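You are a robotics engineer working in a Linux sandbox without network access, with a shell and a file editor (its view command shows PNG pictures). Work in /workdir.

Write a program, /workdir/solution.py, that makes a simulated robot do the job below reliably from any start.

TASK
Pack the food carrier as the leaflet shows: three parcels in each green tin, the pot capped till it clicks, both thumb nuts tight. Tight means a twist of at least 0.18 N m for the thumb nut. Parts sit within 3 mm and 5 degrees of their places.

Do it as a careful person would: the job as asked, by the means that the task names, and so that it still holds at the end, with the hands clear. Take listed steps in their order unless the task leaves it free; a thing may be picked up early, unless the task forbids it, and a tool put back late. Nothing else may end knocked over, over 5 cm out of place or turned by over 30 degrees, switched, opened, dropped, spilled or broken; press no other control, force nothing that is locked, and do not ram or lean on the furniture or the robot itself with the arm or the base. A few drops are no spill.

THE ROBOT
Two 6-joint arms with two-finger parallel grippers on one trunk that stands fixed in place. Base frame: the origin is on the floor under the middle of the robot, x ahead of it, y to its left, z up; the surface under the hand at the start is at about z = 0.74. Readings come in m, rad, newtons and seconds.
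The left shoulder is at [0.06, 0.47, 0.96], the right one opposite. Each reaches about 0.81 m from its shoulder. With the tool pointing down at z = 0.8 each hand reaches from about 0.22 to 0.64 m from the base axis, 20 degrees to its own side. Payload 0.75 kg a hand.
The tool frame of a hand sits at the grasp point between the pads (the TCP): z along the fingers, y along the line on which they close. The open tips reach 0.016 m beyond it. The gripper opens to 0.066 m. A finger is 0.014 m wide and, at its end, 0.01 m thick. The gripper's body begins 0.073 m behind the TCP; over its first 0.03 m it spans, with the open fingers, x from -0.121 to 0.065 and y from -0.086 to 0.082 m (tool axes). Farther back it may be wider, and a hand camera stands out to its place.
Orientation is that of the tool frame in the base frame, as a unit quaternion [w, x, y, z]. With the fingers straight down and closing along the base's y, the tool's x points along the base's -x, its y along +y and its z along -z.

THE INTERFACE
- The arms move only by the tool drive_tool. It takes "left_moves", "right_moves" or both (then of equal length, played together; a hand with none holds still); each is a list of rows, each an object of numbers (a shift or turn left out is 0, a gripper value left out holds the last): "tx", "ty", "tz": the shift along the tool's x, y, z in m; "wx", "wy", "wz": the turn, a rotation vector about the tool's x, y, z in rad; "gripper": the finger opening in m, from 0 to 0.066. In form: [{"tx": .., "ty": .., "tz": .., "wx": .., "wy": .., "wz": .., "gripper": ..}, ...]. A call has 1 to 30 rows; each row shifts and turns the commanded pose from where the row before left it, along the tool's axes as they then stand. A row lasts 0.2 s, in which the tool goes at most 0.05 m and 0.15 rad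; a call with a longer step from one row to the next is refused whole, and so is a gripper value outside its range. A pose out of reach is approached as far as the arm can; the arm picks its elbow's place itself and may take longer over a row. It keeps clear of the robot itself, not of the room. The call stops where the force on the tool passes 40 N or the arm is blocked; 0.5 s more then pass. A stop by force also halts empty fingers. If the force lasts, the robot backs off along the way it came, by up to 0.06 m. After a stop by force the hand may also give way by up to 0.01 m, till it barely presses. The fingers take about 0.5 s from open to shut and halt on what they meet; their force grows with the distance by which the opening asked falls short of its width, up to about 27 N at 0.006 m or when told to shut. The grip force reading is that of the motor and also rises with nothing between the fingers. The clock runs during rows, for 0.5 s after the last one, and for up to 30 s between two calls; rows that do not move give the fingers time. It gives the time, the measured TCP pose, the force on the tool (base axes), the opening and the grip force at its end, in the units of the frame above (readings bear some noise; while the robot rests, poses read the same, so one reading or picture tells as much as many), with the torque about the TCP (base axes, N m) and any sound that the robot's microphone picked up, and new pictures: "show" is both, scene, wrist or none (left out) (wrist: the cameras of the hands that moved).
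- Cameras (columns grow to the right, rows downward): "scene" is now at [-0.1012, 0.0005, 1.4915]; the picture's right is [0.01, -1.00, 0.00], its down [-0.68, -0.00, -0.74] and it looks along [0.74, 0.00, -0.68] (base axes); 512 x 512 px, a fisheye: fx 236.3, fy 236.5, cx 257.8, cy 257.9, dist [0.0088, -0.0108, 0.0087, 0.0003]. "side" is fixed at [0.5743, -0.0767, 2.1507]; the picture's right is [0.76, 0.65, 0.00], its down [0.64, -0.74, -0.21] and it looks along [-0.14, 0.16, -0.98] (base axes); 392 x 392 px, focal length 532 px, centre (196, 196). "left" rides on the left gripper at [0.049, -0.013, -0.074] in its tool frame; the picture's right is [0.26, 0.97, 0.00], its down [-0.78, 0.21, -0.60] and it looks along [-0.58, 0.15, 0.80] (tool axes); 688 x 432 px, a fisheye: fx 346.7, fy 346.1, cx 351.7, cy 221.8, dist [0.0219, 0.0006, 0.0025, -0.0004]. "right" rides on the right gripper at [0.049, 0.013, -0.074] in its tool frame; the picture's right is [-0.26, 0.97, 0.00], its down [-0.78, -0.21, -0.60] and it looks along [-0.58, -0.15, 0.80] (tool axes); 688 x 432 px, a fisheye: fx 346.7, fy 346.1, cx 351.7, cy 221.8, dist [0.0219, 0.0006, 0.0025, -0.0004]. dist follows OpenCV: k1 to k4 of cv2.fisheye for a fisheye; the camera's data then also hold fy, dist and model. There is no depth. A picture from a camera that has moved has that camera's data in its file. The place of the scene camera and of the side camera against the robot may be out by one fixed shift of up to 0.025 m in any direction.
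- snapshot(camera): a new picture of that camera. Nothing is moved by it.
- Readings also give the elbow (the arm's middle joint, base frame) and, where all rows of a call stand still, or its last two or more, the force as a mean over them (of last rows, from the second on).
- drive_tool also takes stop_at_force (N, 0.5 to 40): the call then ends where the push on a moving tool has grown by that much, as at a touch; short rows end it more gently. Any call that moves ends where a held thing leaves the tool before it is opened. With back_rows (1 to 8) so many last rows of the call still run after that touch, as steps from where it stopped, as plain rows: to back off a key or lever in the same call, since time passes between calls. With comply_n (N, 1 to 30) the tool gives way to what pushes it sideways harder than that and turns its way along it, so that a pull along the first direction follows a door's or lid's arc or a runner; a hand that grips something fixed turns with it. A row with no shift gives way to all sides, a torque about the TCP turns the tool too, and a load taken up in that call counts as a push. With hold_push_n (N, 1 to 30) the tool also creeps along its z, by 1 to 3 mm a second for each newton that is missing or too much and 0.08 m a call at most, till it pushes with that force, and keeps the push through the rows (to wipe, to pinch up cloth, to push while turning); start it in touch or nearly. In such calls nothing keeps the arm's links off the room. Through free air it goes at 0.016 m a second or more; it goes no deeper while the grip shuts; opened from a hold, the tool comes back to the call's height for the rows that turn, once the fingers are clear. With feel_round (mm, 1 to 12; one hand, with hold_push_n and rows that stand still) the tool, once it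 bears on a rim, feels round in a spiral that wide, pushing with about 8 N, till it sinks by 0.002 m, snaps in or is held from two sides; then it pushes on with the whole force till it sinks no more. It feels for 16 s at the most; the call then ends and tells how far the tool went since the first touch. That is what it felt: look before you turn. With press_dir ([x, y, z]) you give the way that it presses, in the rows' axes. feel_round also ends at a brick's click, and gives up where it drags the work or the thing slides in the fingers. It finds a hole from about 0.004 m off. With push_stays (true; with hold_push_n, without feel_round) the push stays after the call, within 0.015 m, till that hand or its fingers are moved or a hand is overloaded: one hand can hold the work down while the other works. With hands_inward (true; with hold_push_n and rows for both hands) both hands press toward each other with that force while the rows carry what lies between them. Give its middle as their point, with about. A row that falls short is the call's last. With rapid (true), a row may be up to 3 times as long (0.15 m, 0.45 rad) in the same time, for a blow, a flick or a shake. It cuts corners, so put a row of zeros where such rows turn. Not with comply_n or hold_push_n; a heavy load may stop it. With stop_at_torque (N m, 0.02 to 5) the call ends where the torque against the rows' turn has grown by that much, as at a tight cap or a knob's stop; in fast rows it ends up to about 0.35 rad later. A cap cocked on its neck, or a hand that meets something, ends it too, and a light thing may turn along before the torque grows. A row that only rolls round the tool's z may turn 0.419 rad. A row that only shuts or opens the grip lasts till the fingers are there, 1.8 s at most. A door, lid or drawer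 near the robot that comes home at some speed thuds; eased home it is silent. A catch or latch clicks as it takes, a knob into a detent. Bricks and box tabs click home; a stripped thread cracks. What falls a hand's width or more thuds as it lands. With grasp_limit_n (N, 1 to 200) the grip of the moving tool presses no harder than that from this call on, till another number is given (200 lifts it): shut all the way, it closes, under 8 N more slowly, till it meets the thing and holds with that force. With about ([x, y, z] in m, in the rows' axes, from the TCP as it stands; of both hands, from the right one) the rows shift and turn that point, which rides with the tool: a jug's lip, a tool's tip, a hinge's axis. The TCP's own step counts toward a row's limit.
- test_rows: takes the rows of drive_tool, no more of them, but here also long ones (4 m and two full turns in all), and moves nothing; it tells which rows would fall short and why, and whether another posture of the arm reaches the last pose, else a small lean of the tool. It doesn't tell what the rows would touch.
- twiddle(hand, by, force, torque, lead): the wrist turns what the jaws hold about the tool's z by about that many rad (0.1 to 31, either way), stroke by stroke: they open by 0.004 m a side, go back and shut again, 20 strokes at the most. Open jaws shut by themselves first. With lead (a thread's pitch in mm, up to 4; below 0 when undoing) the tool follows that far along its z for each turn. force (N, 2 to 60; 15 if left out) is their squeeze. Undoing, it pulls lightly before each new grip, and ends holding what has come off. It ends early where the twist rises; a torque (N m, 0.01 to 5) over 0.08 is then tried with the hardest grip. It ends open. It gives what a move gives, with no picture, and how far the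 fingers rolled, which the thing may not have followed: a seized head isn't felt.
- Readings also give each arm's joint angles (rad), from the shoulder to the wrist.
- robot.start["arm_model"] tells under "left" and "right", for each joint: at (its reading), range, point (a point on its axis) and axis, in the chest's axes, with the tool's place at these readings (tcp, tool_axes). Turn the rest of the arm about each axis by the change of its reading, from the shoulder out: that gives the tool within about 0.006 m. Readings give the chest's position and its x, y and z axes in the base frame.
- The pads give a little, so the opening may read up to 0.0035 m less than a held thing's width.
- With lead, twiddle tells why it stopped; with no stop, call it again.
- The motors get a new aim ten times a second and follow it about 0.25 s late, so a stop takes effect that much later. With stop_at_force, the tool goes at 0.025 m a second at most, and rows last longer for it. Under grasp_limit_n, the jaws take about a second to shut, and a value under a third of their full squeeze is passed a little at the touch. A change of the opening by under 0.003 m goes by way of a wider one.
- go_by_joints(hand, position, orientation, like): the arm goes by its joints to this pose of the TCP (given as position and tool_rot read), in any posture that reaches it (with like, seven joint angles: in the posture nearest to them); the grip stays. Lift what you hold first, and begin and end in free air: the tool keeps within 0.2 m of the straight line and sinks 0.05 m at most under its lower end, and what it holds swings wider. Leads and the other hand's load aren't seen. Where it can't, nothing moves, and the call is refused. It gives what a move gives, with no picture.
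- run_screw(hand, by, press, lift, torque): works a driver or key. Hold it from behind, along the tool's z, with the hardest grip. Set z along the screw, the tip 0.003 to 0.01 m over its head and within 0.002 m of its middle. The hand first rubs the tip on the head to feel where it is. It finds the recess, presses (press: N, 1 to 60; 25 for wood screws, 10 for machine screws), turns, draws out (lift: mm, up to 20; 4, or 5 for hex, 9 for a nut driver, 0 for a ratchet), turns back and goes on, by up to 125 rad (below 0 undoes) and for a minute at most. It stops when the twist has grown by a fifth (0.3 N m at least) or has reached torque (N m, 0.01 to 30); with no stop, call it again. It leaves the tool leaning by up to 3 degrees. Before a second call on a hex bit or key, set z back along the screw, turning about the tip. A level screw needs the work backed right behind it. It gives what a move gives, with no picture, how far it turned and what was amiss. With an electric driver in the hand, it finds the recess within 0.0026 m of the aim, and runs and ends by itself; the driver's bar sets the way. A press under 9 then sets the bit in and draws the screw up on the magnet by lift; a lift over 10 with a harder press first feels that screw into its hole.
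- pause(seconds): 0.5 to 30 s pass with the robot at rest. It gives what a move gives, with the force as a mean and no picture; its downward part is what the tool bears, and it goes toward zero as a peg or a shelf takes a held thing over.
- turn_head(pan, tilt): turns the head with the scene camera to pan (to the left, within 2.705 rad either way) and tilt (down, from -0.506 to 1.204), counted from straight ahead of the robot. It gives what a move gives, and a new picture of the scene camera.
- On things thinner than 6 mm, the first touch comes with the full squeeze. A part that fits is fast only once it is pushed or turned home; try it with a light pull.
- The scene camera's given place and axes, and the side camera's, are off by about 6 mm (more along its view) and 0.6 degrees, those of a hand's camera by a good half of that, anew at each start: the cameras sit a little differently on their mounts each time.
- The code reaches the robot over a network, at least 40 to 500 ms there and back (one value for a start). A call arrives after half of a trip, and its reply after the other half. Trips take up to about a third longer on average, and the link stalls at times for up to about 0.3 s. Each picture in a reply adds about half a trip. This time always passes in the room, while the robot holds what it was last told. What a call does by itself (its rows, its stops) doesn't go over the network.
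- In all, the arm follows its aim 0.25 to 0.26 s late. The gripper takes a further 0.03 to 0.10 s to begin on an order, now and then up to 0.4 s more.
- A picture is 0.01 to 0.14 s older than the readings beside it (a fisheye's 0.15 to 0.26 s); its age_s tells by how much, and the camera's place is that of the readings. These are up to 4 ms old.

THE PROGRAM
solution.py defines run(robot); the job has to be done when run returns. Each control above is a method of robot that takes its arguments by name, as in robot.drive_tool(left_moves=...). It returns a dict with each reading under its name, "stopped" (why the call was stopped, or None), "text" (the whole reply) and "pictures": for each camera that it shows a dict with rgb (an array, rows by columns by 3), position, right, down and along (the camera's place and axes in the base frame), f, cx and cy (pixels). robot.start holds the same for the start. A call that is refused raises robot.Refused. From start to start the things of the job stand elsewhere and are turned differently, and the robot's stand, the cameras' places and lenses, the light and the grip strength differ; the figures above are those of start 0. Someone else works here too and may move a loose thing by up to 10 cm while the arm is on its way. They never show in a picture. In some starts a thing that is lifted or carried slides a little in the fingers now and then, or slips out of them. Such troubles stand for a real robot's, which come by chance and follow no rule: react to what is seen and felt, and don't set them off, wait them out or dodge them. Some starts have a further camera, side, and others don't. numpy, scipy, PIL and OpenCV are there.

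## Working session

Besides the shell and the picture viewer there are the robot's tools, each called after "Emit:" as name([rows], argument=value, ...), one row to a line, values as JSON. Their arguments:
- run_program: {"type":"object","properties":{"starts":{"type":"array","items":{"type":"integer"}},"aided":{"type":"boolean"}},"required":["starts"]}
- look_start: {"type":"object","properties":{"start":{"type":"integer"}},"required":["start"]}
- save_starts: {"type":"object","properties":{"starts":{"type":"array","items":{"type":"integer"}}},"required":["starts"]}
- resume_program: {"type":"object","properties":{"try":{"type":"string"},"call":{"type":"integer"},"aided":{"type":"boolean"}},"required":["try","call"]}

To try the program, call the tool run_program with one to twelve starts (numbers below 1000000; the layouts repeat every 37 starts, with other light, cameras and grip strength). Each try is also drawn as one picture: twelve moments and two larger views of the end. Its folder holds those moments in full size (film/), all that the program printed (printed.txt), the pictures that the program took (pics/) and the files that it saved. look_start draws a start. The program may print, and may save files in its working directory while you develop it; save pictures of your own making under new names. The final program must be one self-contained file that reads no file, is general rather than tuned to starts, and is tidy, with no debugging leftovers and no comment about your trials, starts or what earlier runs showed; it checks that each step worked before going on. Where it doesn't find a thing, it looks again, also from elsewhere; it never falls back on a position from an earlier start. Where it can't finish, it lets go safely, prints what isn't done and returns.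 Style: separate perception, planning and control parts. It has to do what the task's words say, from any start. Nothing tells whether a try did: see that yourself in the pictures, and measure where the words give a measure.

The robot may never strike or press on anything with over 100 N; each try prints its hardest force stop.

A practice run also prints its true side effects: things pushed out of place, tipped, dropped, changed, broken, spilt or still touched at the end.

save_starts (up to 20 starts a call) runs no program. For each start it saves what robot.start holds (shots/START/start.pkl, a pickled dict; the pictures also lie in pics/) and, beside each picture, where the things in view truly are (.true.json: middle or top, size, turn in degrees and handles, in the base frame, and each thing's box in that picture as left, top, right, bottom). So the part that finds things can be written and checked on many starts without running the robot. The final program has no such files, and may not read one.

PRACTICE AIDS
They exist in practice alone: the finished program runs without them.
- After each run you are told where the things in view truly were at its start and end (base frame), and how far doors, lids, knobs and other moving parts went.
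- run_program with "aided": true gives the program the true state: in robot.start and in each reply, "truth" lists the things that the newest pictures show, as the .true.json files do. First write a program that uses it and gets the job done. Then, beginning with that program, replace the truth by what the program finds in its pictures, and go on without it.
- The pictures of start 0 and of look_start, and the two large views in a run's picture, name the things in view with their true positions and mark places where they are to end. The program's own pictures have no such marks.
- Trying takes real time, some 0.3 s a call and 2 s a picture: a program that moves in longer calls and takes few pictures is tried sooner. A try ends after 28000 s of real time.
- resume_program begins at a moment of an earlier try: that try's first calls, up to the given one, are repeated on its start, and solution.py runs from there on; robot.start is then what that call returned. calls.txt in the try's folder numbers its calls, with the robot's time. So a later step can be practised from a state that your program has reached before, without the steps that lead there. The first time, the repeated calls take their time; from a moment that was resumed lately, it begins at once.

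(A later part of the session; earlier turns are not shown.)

Emit:
run_program(starts=[0,4,13,19], aided=true)

```text
start 0: the program ran to its end; ended at 950 s after 401 calls; force stops 0; side effects: none; picture: runs/018_start0/film.png
truly, at the start (base frame, m): carrier frame middle [0.296, 0.281, 0.809], turned -85.0 degrees; ribbed tin middle [0.272, 0.543, 0.759], turned -92.0 degrees; steamed leaf parcel middle [0.254, 0.042, 0.753], turned -117.0 degrees; steamed leaf parcel middle [0.344, 0.043, 0.753], turned 21.0 degrees; steamed leaf parcel middle [0.514, -0.208, 0.749], turned 55.0 degrees; ribbed tin middle [0.51, 0.54, 0.759], turned -168.0 degrees; steamed leaf parcel middle [0.433, -0.254, 0.749], turned -77.0 degrees; steamed leaf parcel middle [0.262, -0.232, 0.749], turned -134.0 degrees; steamed leaf parcel middle [0.523, -0.105, 0.749], turned 131.0 degrees; sauce tin middle [0.464, 0.313, 0.759], turned -90.0 degrees; chilli paste pot middle [0.617, -0.115, 0.753], turned -65.0 degrees; carrier lid middle [0.486, 0.075, 0.762], turned -90.0 degrees; pot cap middle [0.315, -0.14, 0.745], turned -17.0 degrees; thumb nut middle [0.412, -0.138, 0.748], turned 94.0 degrees; thumb nut middle [0.442, -0.092, 0.748], turned -108.0 degrees; parcel tray middle [0.293, 0.043, 0.745], turned -95.0 degrees
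truly, at the end (base frame, m): carrier frame middle [0.298, 0.281, 0.809], turned -88.0 degrees; ribbed tin middle [0.299, 0.281, 0.766], turned -88.0 degrees; steamed leaf parcel middle [0.255, 0.042, 0.753], turned -117.0 degrees; steamed leaf parcel middle [0.344, 0.043, 0.753], turned 21.0 degrees; steamed leaf parcel middle [0.514, -0.208, 0.749], turned 55.0 degrees; ribbed tin middle [0.298, 0.282, 0.804], turned 92.0 degrees; steamed leaf parcel middle [0.433, -0.254, 0.749], turned -77.0 degrees; steamed leaf parcel middle [0.262, -0.232, 0.749], turned -134.0 degrees; steamed leaf parcel middle [0.523, -0.105, 0.749], turned 131.0 degrees; sauce tin middle [0.298, 0.282, 0.842], turned 92.0 degrees; chilli paste pot middle [0.297, 0.282, 0.84], turned 25.0 degrees; carrier lid middle [0.298, 0.281, 0.883], turned 92.0 degrees; pot cap middle [0.297, 0.282, 0.851], turned -73.0 degrees; thumb nut middle [0.301, 0.202, 0.879], turned 63.0 degrees; thumb nut middle [0.295, 0.36, 0.878], turned -141.0 degrees; press cradle middle [0.3, -0.39, 0.748], turned -90.0 degrees

start 4: the program ran to its end; ended at 1009 s after 454 calls; force stops 0; side effects: none; picture: runs/018_start4/film.png
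truly, at the start (base frame, m): carrier frame middle [0.396, 0.203, 0.809], turned -98.0 degrees; ribbed tin middle [0.358, 0.432, 0.759], turned -94.0 degrees; steamed leaf parcel middle [0.346, -0.09, 0.753], turned 94.0 degrees; steamed leaf parcel middle [0.399, -0.023, 0.753], turned -94.0 degrees; steamed leaf parcel middle [0.459, -0.023, 0.753], turned -88.0 degrees; ribbed tin middle [0.551, 0.465, 0.759], turned -6.0 degrees; steamed leaf parcel middle [0.536, -0.182, 0.749], turned -102.0 degrees; steamed leaf parcel middle [0.457, -0.238, 0.749], turned -79.0 degrees; steamed leaf parcel middle [0.348, -0.354, 0.749], turned 71.0 degrees; sauce tin middle [0.564, 0.195, 0.759], turned -90.0 degrees; chilli paste pot middle [0.328, -0.216, 0.753], turned -95.0 degrees; carrier lid middle [0.586, -0.025, 0.762], turned -90.0 degrees; pot cap middle [0.664, -0.28, 0.745], turned 171.0 degrees; thumb nut middle [0.607, -0.208, 0.748], turned -89.0 degrees; thumb nut middle [0.447, -0.338, 0.748], turned 70.0 degrees; parcel tray middle [0.399, -0.07, 0.745], turned -90.0 degrees
truly, at the end (base frame, m): carrier frame middle [0.371, 0.193, 0.809], turned -115.0 degrees; ribbed tin middle [0.371, 0.193, 0.766], turned 65.0 degrees; steamed leaf parcel middle [0.346, -0.09, 0.753], turned 94.0 degrees; steamed leaf parcel middle [0.399, -0.023, 0.753], turned -94.0 degrees; steamed leaf parcel middle [0.459, -0.023, 0.753], turned -88.0 degrees; ribbed tin middle [0.371, 0.192, 0.804], turned -115.0 degrees; steamed leaf parcel middle [0.536, -0.182, 0.749], turned -102.0 degrees; steamed leaf parcel middle [0.457, -0.238, 0.749], turned -79.0 degrees; steamed leaf parcel middle [0.348, -0.354, 0.749], turned 71.0 degrees; sauce tin middle [0.37, 0.192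, 0.842], turned 65.0 degrees; chilli paste pot middle [0.371, 0.192, 0.84], turned -131.0 degrees; carrier lid middle [0.37, 0.192, 0.883], turned -115.0 degrees; pot cap middle [0.371, 0.192, 0.851], turned -63.0 degrees; thumb nut middle [0.337, 0.121, 0.879], turned -119.0 degrees; thumb nut middle [0.404, 0.265, 0.88], turned 16.0 degrees; parcel tray middle [0.399, -0.07, 0.745], turned -90.0 degrees
454 ['389 == checkpoint nut on t  cpu 67.40'] <run_path>.Missing: no thumb nut can be found

start 13: the program ran to its end; ended at 811 s after 402 calls; force stops 0; side effects: none; picture: runs/018_start13/film.png
truly, at the start (base frame, m): carrier frame middle [0.323, 0.262, 0.809], turned -83.0 degrees; ribbed tin middle [0.327, 0.547, 0.759], turned -93.0 degrees; steamed leaf parcel middle [0.349, 0.08, 0.753], turned 46.0 degrees; steamed leaf parcel middle [0.331, -0.153, 0.749], turned -110.0 degrees; steamed leaf parcel middle [0.641, -0.19, 0.749], turned -62.0 degrees; ribbed tin middle [0.562, 0.557, 0.759], turned 164.0 degrees; steamed leaf parcel middle [0.285, -0.012, 0.753], turned -94.0 degrees; steamed leaf parcel middle [0.345, -0.013, 0.753], turned -87.0 degrees; steamed leaf parcel middle [0.404, -0.015, 0.753], turned -93.0 degrees; sauce tin middle [0.504, 0.303, 0.759], turned -93.0 degrees; chilli paste pot middle [0.31, -0.257, 0.753], turned 36.0 degrees; carrier lid middle [0.536, 0.075, 0.762], turned -90.0 degrees; pot cap middle [0.505, -0.165, 0.745], turned -9.0 degrees; thumb nut middle [0.535, -0.063, 0.748], turned 129.0 degrees; thumb nut middle [0.436, -0.105, 0.748], turned -70.0 degrees; parcel tray middle [0.346, 0.034, 0.745], turned -91.0 degrees
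truly, at the end (base frame, m): carrier frame middle [0.322, 0.26, 0.809], turned -85.0 degrees; ribbed tin middle [0.322, 0.26, 0.766], turned 95.0 degrees; steamed leaf parcel middle [0.348, 0.08, 0.753], turned 46.0 degrees; steamed leaf parcel middle [0.331, -0.153, 0.749], turned -110.0 degrees; steamed leaf parcel middle [0.641, -0.19, 0.749], turned -62.0 degrees; ribbed tin middle [0.322, 0.26, 0.804], turned 94.0 degrees; steamed leaf parcel middle [0.285, -0.012, 0.753], turned -94.0 degrees; steamed leaf parcel middle [0.344, -0.013, 0.753], turned -87.0 degrees; steamed leaf parcel middle [0.404, -0.015, 0.753], turned -93.0 degrees; sauce tin middle [0.322, 0.26, 0.842], turned 95.0 degrees; chilli paste pot middle [0.323, 0.259, 0.84], turned 34.0 degrees; carrier lid middle [0.322, 0.26, 0.883], turned 94.0 degrees; pot cap middle [0.323, 0.259, 0.851], turned -10.0 degrees; thumb nut middle [0.316, 0.339, 0.879], turned 74.0 degrees; thumb nut middle [0.328, 0.182, 0.879], turned -146.0 degrees; press cradle middle [0.35, -0.39, 0.748], turned -90.0 degrees

start 19: the program ran to its end; ended at 968 s after 440 calls; force stops 0; side effects: none; picture: runs/018_start19/film.png
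truly, at the start (base frame, m): carrier frame middle [0.258, 0.231, 0.809], turned -90.0 degrees; ribbed tin middle [0.279, 0.512, 0.759], turned -90.0 degrees; steamed leaf parcel middle [0.23, 0.04, 0.753], turned -92.0 degrees; steamed leaf parcel middle [0.29, 0.035, 0.753], turned -99.0 degrees; steamed leaf parcel middle [0.569, -0.181, 0.749], turned 152.0 degrees; ribbed tin middle [0.511, 0.507, 0.759], turned 49.0 degrees; steamed leaf parcel middle [0.222, -0.054, 0.753], turned -98.0 degrees; steamed leaf parcel middle [0.341, -0.066, 0.753], turned 95.0 degrees; steamed leaf parcel middle [0.462, -0.193, 0.749], turned 75.0 degrees; sauce tin middle [0.436, 0.238, 0.759], turned -85.0 degrees; chilli paste pot middle [0.229, -0.26, 0.753], turned -151.0 degrees; carrier lid middle [0.477, 0.025, 0.762], turned -95.0 degrees; pot cap middle [0.291, -0.175, 0.745], turned -15.0 degrees; thumb nut middle [0.486, -0.274, 0.748], turned -143.0 degrees; thumb nut middle [0.37, -0.183, 0.748], turned 114.0 degrees; parcel tray middle [0.286, -0.012, 0.745], turned -95.0 degrees
truly, at the end (base frame, m): carrier frame middle [0.261, 0.231, 0.809], turned -94.0 degrees; ribbed tin middle [0.261, 0.23, 0.766], turned -94.0 degrees; steamed leaf parcel middle [0.23, 0.04, 0.753], turned -92.0 degrees; steamed leaf parcel middle [0.29, 0.035, 0.753], turned -99.0 degrees; steamed leaf parcel middle [0.569, -0.181, 0.749], turned 152.0 degrees; ribbed tin middle [0.261, 0.231, 0.804], turned 86.0 degrees; steamed leaf parcel middle [0.222, -0.054, 0.753], turned -98.0 degrees; steamed leaf parcel middle [0.341, -0.066, 0.753], turned 95.0 degrees; steamed leaf parcel middle [0.462, -0.193, 0.749], turned 75.0 degrees; sauce tin middle [0.261, 0.231, 0.842],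 turned -94.0 degrees; chilli paste pot middle [0.261, 0.232, 0.84], turned 77.0 degrees; carrier lid middle [0.261, 0.231, 0.883], turned 86.0 degrees; pot cap middle [0.261, 0.232, 0.851], turned -45.0 degrees; thumb nut middle [0.267, 0.31, 0.879], turned 149.0 degrees; thumb nut middle [0.255, 0.152, 0.879], turned 39.0 degrees; press leg middle [0.454, -0.425, 0.79], turned -90.0 degrees
```

```bash
cd /workdir; ls; ls runs | tail -12; wc -l src/*; for r in 018_start0; do echo == $r; grep -n "cap over" runs/$r/notes.txt; awk '/cap over/{f=1} f' runs/$r/notes.txt | cut -c1-330 | head -120; done
```

```text
bx.sh
dev
mk.py
mont.py
pics
pv.py
rs.py
runs
shots
solution.py
src
start0
stats.py
v
014_start4
015_start0
015_start13
015_start19
015_start4
016_start0
016_start13
017_start19
018_start0
018_start13
018_start19
018_start4
  107 src/a_head.py
   57 src/b_dims.py
  139 src/c_pictures.py
  147 src/d_outlines.py
  184 src/e_fit.py
  135 src/f_detect.py
  110 src/g_chart.py
   74 src/g_ground.py
  118 src/g_track.py
   77 src/k_chain.py
  161 src/l_plan.py
  193 src/l_room.py
  132 src/m_arm.py
  222 src/n_handle.py
  213 src/n_job.py
 2069 total
== 018_start0
304:221 == checkpoint cap over t 399.70 cpu 56.41
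221 == checkpoint cap over t 399.70 cpu 56.41
222   l p [295.9 287.  867.3] e [ 0.1  0.3  0.5  0.2 -0.  -0.2] F [1.7 0.6 5.2] w 53.60 
223   fit cap [ 0.  -0.2  0.2  0.8 -0.2 -0.2] support 0.77 0.77
223 held cap [295.2 286.  850. ] yaw -54.9 tilt 1.2 err [-2.8  3.9 -0. ] yaw 11.1 truetilt 3
224   l p [295.3 286.  866.4] e [-0.4 -0.8 -0.3  0.3 -0.2 -0.3] F [ 0.1 -0.1  3.9] w 63.60 
225   l p [295.5 285.7 910.6] e [ 0.2 -0.3 -0.8  0.   0.2  0.2] F [-0.1 -2.3 -8.1] w 63.60 
226 test ok
227   l p [305.4 290.5 951.3] e [-0.3  0.9 -0.7 -0.   0.2  0.3] F [ 1.4 -0.5  5. ] w 63.60 
228   fit yellow tin [-0.7 -0.2 -0.1 -0.  -0.   0.1] support 0.70 1.00
228 frame frame [293.3 285.2 739.5] yaw 95.2 tilt 0.0 err [-2.7  4.2 -0.5] yaw 0.2 truetilt 0
228   fit cap [-0.9 -0.3  1.6 -2.3 -0.   0. ] support 1.00 1.00
228 packed cap [294.2 285.6 846.8] yaw -54.5 tilt 2.2 err [-2.8  3.8 -0.2] yaw 11.5 truetilt 0 [-0.1 -0.1  1.7 -2.3 -0.  -0. ]
228 == checkpoint cap on t  cpu 57.14
229 test ok
230   l p [299.5 286.7 884.6] e [ 1.6  0.7  1.4 -0.  -0.1 -0.1] F [ 1.6 -1.1  6.3] w 0.00 
231   l p [296.9 286.3 881.9] e [-1.   0.3 -1.3  0.1  0.1  0.2] F [-0.5  1.2  3.7] w 0.00 
232   l p [298.4 286.  876.9] e [ 0.5 -0.   1.7 -0.1 -0.1 -0.2] F [ 0.6 -0.9  5.6] w 0.00 
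232 4 5.69 []
233   l p [297.8 286.1 873.2] e [-0.1  0.1  1.  -0.2 -0.1 -0.1] F [ 0.  -1.3  5.4] w 0.00 
233 1 1.97 []
234   l p [298.3 285.8 871.8] e [ 0.4 -0.2  2.6 -0.2 -0.2 -0.1] F [-0.9  1.3  9.8] w 0.00 
234 -2 0.56 []
235   l p [298.7 285.5 870.7] e [ 0.8 -0.5  3.5 -0.3 -0.2 -0.2] F [-1.4  1.1 14.7] w 0.00  heard: snap
235 -4 -0.46 ['heard: snap']
236   l p [298.8 285.3 870.5] e [ 0.9 -0.7  5.3 -0.4 -0.3 -0.2] F [-0.8  0.  18.8] w 0.00 
236 -6 -0.66 []
237   l p [299.  285.  870.4] e [ 1.1 -1.   7.2 -0.5 -0.3 -0.1] F [-2.6  1.3 23.9] w 0.00 
237 -8 -0.78 []
238   l p [299.1 284.9 870. ] e [ 1.2 -1.1  8.8 -0.6 -0.4 -0.1] F [-5.2  4.2 30.2] w 0.00 
238 -10 -1.18 []
239   l p [298.3 285.4 911.9] e [ 0.4 -0.6  0.7 -0.2 -0.3 -0.2] F [ 1.3 -0.7 -7.5] w 0.00 
240 test ok
241   l p [305.1 288.8 953.4] e [ 0.2 -0.6  1.4 -0.  -0.3 -0.4] F [ 1.3 -1.3  5.9] w 65.60 
242   fit yellow tin [ 0.7 -0.6 -0.  -0.  -0.  -0.3] support 0.72 1.00
242 frame frame [294.  284.6 739.5] yaw 94.9 tilt 0.0 err [-2.   3.6 -0.5] yaw -0.1 truetilt 0
242   fit cap [ 0.9 -1.8  0.6 -2.2 -0.3  0. ] support 1.00 1.00
242 packed cap [295.3 283.9 845.8] yaw -54.4 tilt 2.3 err [-2.8  4.1 -0.2] yaw 11.6 truetilt 0 [ 0.2 -1.2  0.7 -2.2 -0.3  0. ]
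242 == checkpoint step 12 t  cpu 57.73
243 test ok
244 test ok
244 plan lid left direct 0.61 tilt 15.00 grip [ 6.5  0.  43.5] goal [294.  284.6 860.5]
245 test ok
246   l p [482.1  81.8 915. ] e [ 1.   0.9 -5.7  0.5  0.6  0.1] F [ 1.9 -1.   4.8] w 65.60 
247   fit lid [ 0.6  0.   0.1  0.  -0.  -0.1] support 1.00 1.00
247 seen lid [484.9  79.  740.3] yaw 90.1 tilt 0.2 err [-1.1  4.   0.3] yaw 0.1 truetilt 0
248 test ok
249   l p [484.9  86.7 808.7] e [ 0.1  1.2 -0.1 -0.1  0.3  0.1] F [ 0.9 -0.2  4.7] w 33.90 
250   fit lid [-0.5  0.4  0.1  0.   0.1  0. ] support 0.41 1.00
250 near lid [484.4  79.4 740.4] yaw 90.2 tilt 0.1 err [-1.6  4.4  0.4] yaw 0.2 truetilt 0
251   l p [483.7  84.8 782.6] e [-0.7 -1.  -1.4  0.2 -0.1  0. ] F [-0.4  2.2  4.1] w 33.90 
252   l p [483.5  84.8 781.8] e [-0.9 -1.  -2.2  0.2 -0.1  0. ] F [-5.8  5.7  4.5] w 11.20 
253   l p [483.6  85.3 815.4] e [-0.7 -0.5 -3.6  0.3 -0.   0.2] F [ 0.7 -1.2 -9.7] w 11.20 
254   fit lid [-1.  -0.7 -0.1  0.5 -0.1  0. ] support 0.37 0.97
254 held lid [483.6  79.5 773.9] yaw 90.4 tilt 0.7 err [-1.4  4.3 -0.1] yaw 0.4 truetilt 0
255 test ok
256   l p [292.8 265.1 948.9] e [ -1.6 -13.3  10.2  -0.4  -0.5  15.2] F [ 8.5 -9.7 -1.9] w 11.20 
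257   l p [292.4 277.3 938.8] e [-2.  -1.1  0.1 -0.5 -0.9  0.2] F [ 0.  -0.3  3.1] w 11.20 
258   fit lid [ 0.   0.  -0.2 -0.   0.  -0.1] support 0.43 1.00
258 held lid [292.7 283.2 897.1] yaw -85.0 tilt 1.1 err [-2.7  4.4  0.1] yaw -0.0 truetilt 1
258   fit yellow tin [0. 0. 0. 0. 0. 0.] support 0.00 0.00
258 base frame [294.  284.6 739.5] yaw 94.9 tilt 0.0 err [-2.   3.6 -0.5] yaw -0.1 truetilt 0
259   l p [293.4 278.6 930.6] e [-1.   0.3 -0.2  0.2 -0.1  0.2] F [-0.8  0.8  1.3] w 11.20 
260   fit lid [ 0.1 -0.7 -0.   0.7  0.1  0. ] support 0.43 1.00
260 held lid [293.1 284.6 889. ] yaw -84.9 tilt 0.8 err [-1.9  3.3  0. ] yaw 0.1 truetilt 1
260   fit yellow tin [0. 0. 0. 0. 0. 0.] support 0.00 0.00
260 base frame [294.  284.6 739.5] yaw 94.9 tilt 0.0 err [-2.   3.6 -0.5] yaw -0.1 truetilt 0
261   l p [294.7 279.  929.5] e [ 0.4 -0.2  0.6  0.3  0.3 -0.3] F [ 6.  -5.6 -2. ] w 11.20 
262   l p [294.9 279.2 920.3] e [ 0.6 -0.1 -0.6 -0.2  0.2 -0.1] F [ 0.6 -0.5  3.4] w 11.20 
263   l p [295.1 279.2 912.1] e [ 0.7 -0.1  0.1 -0.1  0.2  0.3] F [ 0.  -0.7  3.1] w 11.20 
264   fit lid [-0. -0.  0.  0.  0.  0.] support 0.43 1.00
264 held lid [294.5 284.5 870.4] yaw -84.8 tilt 0.2 err [-2.4  3.5  0.4] yaw 0.2 truetilt 0
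264 threaded 0 [ 0. -0. -0.  0.  0. -0.] [-7.  -6.7]
265   l p [295.3 278.7 910.1] e [ 1.  -0.5  0.  -0.1  0.2  0.3] F [ 0.3 -1.   4.1] w 11.20 
266   l p [294.3 278.7 902.7] e [ 0.  -0.6  0.1 -0.1 -0.3 -0.2] F [ 1.5 -1.2  5.8] w 11.20 
267   l p [293.6 279.  901.6] e [-0.7 -0.3 -1.  -0.2 -0.3 -0.2] F [ 2.8 -2.9  2.4] w 27.30 
268   l p [294.5 278.5 946.9] e [ 0.9 -0.4  0.3 -0.1 -0.1  0.1] F [ 0.3 -1.  -6.2] w 27.30 
269 test ok
270   l p [305.5 289.2 953.5] e [-0.2  0.4  1.6 -0.1  0.2  0.1] F [ 0.1 -0.1  5.6] w 65.90 
271   fit lid [-0.2 -0.5  0.2 -0.   0.  -0. ] support 0.70 1.00
271 frame frame [293.8 284.1 739.6] yaw 94.9 tilt 0.0 err [-2.2  3.1 -0.4] yaw -0.1 truetilt 0
271   fit lid [-0.1 -0.2  0.5  0.3  0.1 -0. ] support 0.69 0.98
271   rods [-0.2  0.4 -0.  -0.  -0.   0.3] (np.float64(0.9285714285714286), np.float64(0.9285714285714286))
271 packed lid [293.7 284.  861.2] yaw -85.2 tilt 0.3 err [-2.3  3.9  0.2] yaw 0.8 truetilt 0 [ 0.1 -0.5  0.6  0.3  0.1 -0.4]
271 == checkpoint step 13 t  cpu 61.20
272 test ok
273   l p [ 329.4  499.7 1027.8] e [-0.6 -0.3 -2.2 -0.7  0.3 -0.1] F [1.4 0.  4.2] w 65.90 
274 test ok
275 test ok
275 plan thumb nut right relay 4.12 tilt 5.00 grip [-0.  -0.  22.2] goal [288. -12. 744.]
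276 test ok
277   r p [ 412.5 -134.9  820.8] e [ 1.1 -0.6 -1.5 -0.4  0.1 -0. ] F [2.1 2.2 5. ] w 65.40 
278   fit thumb nut [-0.4 -0.4  0.   0.  -0.  -0.1] support 0.83 0.83
278 seen thumb nut [ 411.  -134.7  740. ] yaw 11.0 tilt 0.0 err [-1.   3.3  0. ] yaw -83.0 truetilt 0
279   r p [ 410.6 -135.1  782.6] e [-0.4 -0.4  0.4 -0.3  0.2  0.2] F [2.4 1.7 3.8] w 41.90 
280   fit thumb nut [-0.1 -0.2  0.  -0.  -0.   0.1] support 0.95 0.95
280 near thumb nut [ 411.  -134.9  740. ] yaw 11.1 tilt 0.0 err [-1.   3.1  0. ] yaw -82.9 truetilt 0
281   r p [ 409.9 -135.5  760.7] e [-1.1 -0.6 -1.5 -0.2  0.2 -0.2] F [ 0.  -0.3  4.3] w 41.90 
282   r p [ 409.5 -135.8  759.5] e [-1.5 -0.9 -2.7 -0.3  0.3 -0.2] F [-4.3 -3.8  4.3] w 25.20 
283   r p [ 410.6 -135.4  795.5] e [-0.3 -0.5 -1.8 -0.2 -0.1 -0.2] F [ 0.4  0.2 -8.3] w 25.20 
284   fit thumb nut [  2.4   2.2   2.4 -11.2  20.9   0.1] support 0.72 0.75
284 held thumb nut [ 411.7 -133.9  777.3] yaw 9.9 tilt 23.3 err [1.5 5.6 0.6] yaw -84.1 truetilt 0
285 test ok
286   r p [288.6 -23.4 776. ] e [ 0.1 -2.6 -4.  -0.4 -0.4  0.2] F [ 0.2 -0.3  5. ] w 25.20 
287   fit thumb nut [-0.4  0.8 -0.5  0.6  3.4  0.6] support 0.65 0.78
287 held thumb nut [287.5 -13.9 759.6] yaw 72.0 tilt 3.0 err [-2.1  4.1  1.5] yaw -84.0 truetilt 23
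288   r p [289.  -19.8 763.8] e [ 0.8  1.6  3.3  0.2 -0.2 -0.3] F [-1.4 -2.   7. ] w 25.20 
289   r p [289.1 -19.6 764. ] e [ 0.9  1.8  3.5  0.2 -0.2 -0.3] F [-1.8 -3.3  0.8] w 37.10 
290   r p [289.  -19.6 808. ] e [-0.1  0.1 -0.9 -0.3  0.1  0.3] F [ 0.1  0.5 -9.2] w 37.10 
291 test ok
292   r p [ 300.1 -350.3 1027.8] e [ 0.1 -0.3 -2.2  0.7  0.5 -0. ] F [-2.3 -1.  -2.2] w 37.10 
293 test ok
294 test ok
294 plan thumb nut left direct 1.25 tilt 0.00 grip [-0.9 -0.5 22. ] goal [300.7 205.8 877.4]
295 test ok
296   l p [290.8  -6.7 816.4] e [ 1.6  4.6 -9.6  1.7 -0.3 -0.2] F [-2.5  4.8  2.3] w 65.90 
297   fit thumb nut [ 1.9  3.4  0.  -0.  -0.   0.1] support 0.85 0.85
297 seen thumb nut [290.9  -6.9 744. ] yaw 70.9 tilt 0.0 err [-1.1  3.1  0. ] yaw -82.1 truetilt 0
298   l p [292.7  -7.8 786.4] e [ 1.6  0.1  0.3  0.2 -0.1 -0. ] F [-0.1  0.2  5.1] w 42.10 
299   fit thumb nut [-0.1  0.4  0.1 -0.  -0.   0.1] support 0.95 0.95
299 near thumb nut [290.7  -6.5 744.1] yaw 71.0 tilt 0.0 err [-1.3  3.5  0.1] yaw -82.0 truetilt 0
```

```bash
cd /workdir; cat src/n_job.py
```

```text
# ======================================================================================
# The job
# ======================================================================================

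@dataclass
class Seat:
    """The place of a part on another one."""
    kind: Kind
    base: Thing
    place: np.ndarray

    def poses(self, lift=0.0):
        return np.array([raised(self.base.pose @ self.place @ upright(0, 0, 0, yaw), lift) for yaw in HANDLING[self.kind].turns])

    def misfit(self, thing):
        """The step from the seat to where the thing is."""
        steps = [difference(thing.pose, seated) for seated in self.poses()]
        step = min(steps, key=lambda step: abs(step[5]))
        return step if len(steps) == 2 else step * (1, 1, 1, 1, 1, 0)

    def has(self, thing, shift, angle):
        step = self.misfit(thing)
        return np.linalg.norm(step[:3]) < shift and np.linalg.norm(step[3:]) < angle


class Job:
    TRIES = 6

    def __init__(self, robot):
        self.scene = Scene()
        self.hands = Hands(robot, self.scene)
        self.part, self.done = None, 0

    def next_part(self, kind):
        known = [thing for thing in self.scene.loose if thing.kind is kind]
        middle = self.scene.frame.position if self.scene.carrier else np.array([0.35, 0.25, TABLE_Z])
        self.part = min(known, key=lambda thing: flat_distance(thing.position, middle)) if known else self.hands.search(kind, middle)
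        return self.part

    def bring(self, thing, seat, lift, height, opening, steepest=np.pi):
        """Fetches a part and holds it this high over its seat. Returns the place that it will be put in."""
        room = Room(self.scene.ground, self.scene.tiers if thing.kind not in ROUND_PARTS else [self.scene.frame], seat.base.position)
        goal = self.hands.fetch(thing, self.hands.planner.placings(thing.kind, seat.poses(lift), room, opening, steepest))
        self.hands.travel(raised(goal @ self.hands.grip, height))
        return inverse(seat.base.pose) @ goal

    def aim(self, seat, place, height, tolerance):
        """Looks at the held part and at the carrier below it, and lines them up at this height."""
        hands, scene = self.hands, self.scene
        picture = hands.measure_held()
        refit(picture, scene.carrier, spread_of(1.0, 0.1, 0.01, 0.01), shown=scene.tiers[-1:] + scene.tiers[:-1][:1], least=0.08, reaches=(6, 3, 3))
        note_thing('base', seat.base)  #dev
        above = raised(seat.base.pose @ place @ hands.grip, height)
        hands.move(above, pace=0.25)
        hands.settle(above, tolerance)

    def review(self, thing, seat, spread):
        """Looks where a part has ended."""
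        thing.pose = min(seat.poses(), key=lambda seated: abs(difference(thing.pose, seated)[5]))
        picture = self.hands.inspect()
        if not refit(picture, [thing], spread):
            raise Trouble(f'the {thing.kind.name} is not in its place')
        if thing.kind in ROUND_PARTS:
            self.scene.follow_rods(picture)
        note_thing('packed', thing, md(seat.misfit(thing)))  #dev

    def take_frame(self):
        self.scene.pack(self.next_part(FRAME))
        self.hands.inspect()

    def stack(self, kind):
        hands, frame, z = self.hands, self.scene.frame, self.scene.next_tier_height
        thing, seat = self.next_part(kind), Seat(kind, frame, pose(UP * z))
        if not seat.has(thing, 3 * MM, 4 * DEG):
            touch = S.rod_z - z - (0 if kind is LID else S.ear_z - 6 * MM)
            place = self.bring(thing, seat, 0, touch + (20 if kind is LID else 32) * MM, 20 * MM)
            self.aim(seat, place, touch + 12 * MM, 2 * MM)
            for attempt in range(4):
                self.aim(seat, place, touch + 10 * MM, 0.9 * MM)
                tool, before = frame.pose @ place @ hands.grip, hands.grip
                hands.move(raised(tool, touch + 2 * MM), pace=0.2)
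                shares = np.linspace(0, 1, 25)[1:]
                radii = attempt * 1 * MM * np.minimum(1, 4 * np.minimum(shares, 1 - shares))
                hands.arm.follow([shifted(tool, heading(4 * np.pi * share) * radius + UP * (touch + 2 * MM - 9 * MM * share)) for share, radius in zip(shares, radii)], pace=0.05)
                hands.check()
                hands.measure_held()
                moved = difference(inverse(hands.grip), inverse(before))
                ears = apply(thing.pose, [(side * S.rod_x, 0, 0) for side in (-1, 1)])[:, 2] - (frame.position[2] + z + touch)
                note('threaded', attempt, md(moved), ears * 1e3)  #dev
                if ears.max() < -3.5 * MM and np.linalg.norm(moved[3:5]) < 2 * DEG:
                    break
                hands.move(raised(tool, touch + 14 * MM), pace=0.3)
            else:
                raise Trouble('no thread')
            hands.move(raised(frame.pose @ place @ hands.grip, 8 * MM), pace=0.5)
            hands.arm.rebase()
            hands.move(raised(frame.pose @ place @ hands.grip, 0.5 * MM), pace=0.2)
            hands.let_go(16 * MM)
            self.review(thing, seat, spread_of(2, 1, 0.5, 2))
        self.scene.pack(thing)

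    def lay_parcel(self, lane):
        hands, tin = self.hands, self.scene.tiers[-1]
        thing, seat = self.next_part(PARCEL), Seat(PARCEL, tin, pose((0, lane * LANE_PITCH, TIN_FLOOR_Z)))
        if not seat.has(thing, 10 * MM, 15 * DEG):
            drop = 12.5 * MM if lane else 6 * MM if len(self.scene.tiers) == 2 else 3 * MM
            place = self.bring(thing, seat, drop, 45 * MM - drop, 32 * MM)
            self.aim(seat, place, 12 * MM, 2 * MM)
            self.aim(seat, place, 8 * MM, 1 * MM)
            hands.lower(tin.pose @ place @ hands.grip)
            hands.let_go(4 * MM)
            self.review(thing, seat, spread_of(3, 0.3, 0.3, 4))
        self.scene.pack(thing)

    def seat_pot(self):
        hands, tin = self.hands, self.scene.tiers[-1]
        thing, seat = self.next_part(POT), Seat(POT, tin, pose(UP * TIN_FLOOR_Z))
        if not seat.has(thing, 2.5 * MM, 4 * DEG):
            place = self.bring(thing, seat, 0.5 * MM, 45 * MM, 57 * MM, 21 * DEG)
            self.aim(seat, place, 18 * MM, 2 * MM)
            self.aim(seat, place, 14 * MM, 0.9 * MM)
            hands.arm.move(tin.pose @ place @ hands.grip, pace=0.2)
            hands.measure_held()
            hands.let_go(10 * MM)
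            self.review(thing, seat, spread_of(3, 2, 1, 1))
        self.scene.pack(thing)

    def cap_pot(self):
        hands, pot = self.hands, self.scene.carrier[-1]
        thing, seat = self.next_part(CAP), Seat(CAP, pot, pose(UP * 18 * MM))
        place = self.bring(thing, seat, 0, 40 * MM, 64 * MM, 21 * DEG)
        self.aim(seat, place, 20 * MM, 2 * MM)
        self.aim(seat, place, 16 * MM, 0.9 * MM)
        checkpoint('cap over', self)  #dev
        hands.move(raised(pot.pose @ place @ hands.grip, 4 * MM), pace=0.15)
        hands.measure_held()
        hands.let_go(10 * MM)
        self.review(thing, seat, spread_of(3, 3, 3, 1))
        checkpoint('cap on', self)  #dev
        tool = tool_down(pot.position + UP * (28 * MM + FINGERTIP_Z), np.arctan2(-hands.arm.pose[0, 1], hands.arm.pose[1, 1])) @ pose((-PAD_X, 0, 0))
        hands.travel(raised(tool, 12 * MM), 0.0)
        hands.settle(raised(tool, 12 * MM), 1.5 * MM)
        for height in (4, 1, -2, -4, -6, -8, -10):
            hands.arm.move(raised(tool, height * MM), pace=0.15)
            note(height, (hands.arm.pose[2, 3] - tool[2, 3]) * 1e3, odd_lines(hands.arm.text))  #dev
            if 'click' in hands.arm.text or hands.arm.stopped:
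                break
        hands.move(raised(tool, 40 * MM), pace=0.4)
        self.review(thing, seat, spread_of(3, 3, 3, 1))
        self.scene.pack(thing)

    def screw(self, side):
        hands, frame = self.hands, self.scene.frame
        arm = hands.arms['left']
        thing, seat = self.next_part(NUT), Seat(NUT, frame, pose((side * S.rod_x, 0, S.rod_z)))
        place = self.bring(thing, seat, 0, 36 * MM, 36 * MM, 1 * DEG)
        self.aim(seat, place, 33 * MM, 2 * MM)
        self.aim(seat, place, 6 * MM, 0.7 * MM)
        checkpoint('nut over', self)  #dev
        for height in (2, 0, -2, -4, -6):
            hands.move(raised(frame.pose @ place @ hands.grip, height * MM), pace=0.15)
        hands.measure_held()
        checkpoint('nut on', self)  #dev
        for _ in range(5):
            arm._read(arm.robot.twiddle(hand='left', by=6.28, force=15, torque=0.25, lead=1.0))
            note_move(arm)
            note(odd_lines(arm.text))
            arm.look()
            note('nut', [t for t in Dev.robot.log[-1][2].get('truth', []) if t['name'] == 'thumb nut'])
            if arm.stopped:
                break
        arm.hold_still()
        hands.let_go()
        self.hands.inspect()
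        self.scene.pack(thing)

    def steps(self):
        parcels = [functools.partial(self.lay_parcel, lane) for lane in (0, -1, 1)]
        tin = functools.partial(self.stack, GREEN_TIN)
        return [self.take_frame, tin, *parcels, tin, *parcels, lambda: self.stack(SAUCE_TIN), self.seat_pot, self.cap_pot, lambda: self.stack(LID),
                lambda: self.screw(-1), lambda: self.screw(1)]

    def recover(self):
        """Frees the hand and finds the part in work anew."""
        self.hands.come_free()
        if self.part in self.scene.loose:
            self.scene.loose.remove(self.part)
            self.hands.search(self.part.kind, self.part.position)
        if self.scene.carrier and flat_distance(self.part.position, self.scene.frame.position) < 0.12:
            self.hands.inspect()

    def work(self, skip=()):
        for step in self.steps()[self.done:]:
            checkpoint(f'step {self.done}', self)  #dev
            for attempt in range(self.TRIES * (self.done not in skip)):
                try:
                    if attempt:
                        self.recover()
                    step()
                    break
                except Trouble as trouble:
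                    note('TROUBLE', trouble)  #dev
                    if attempt == 3:
                        raise
            self.done += 1


def run(robot):
    job = Job(robot)
    job.hands.survey()
    job.work()
```

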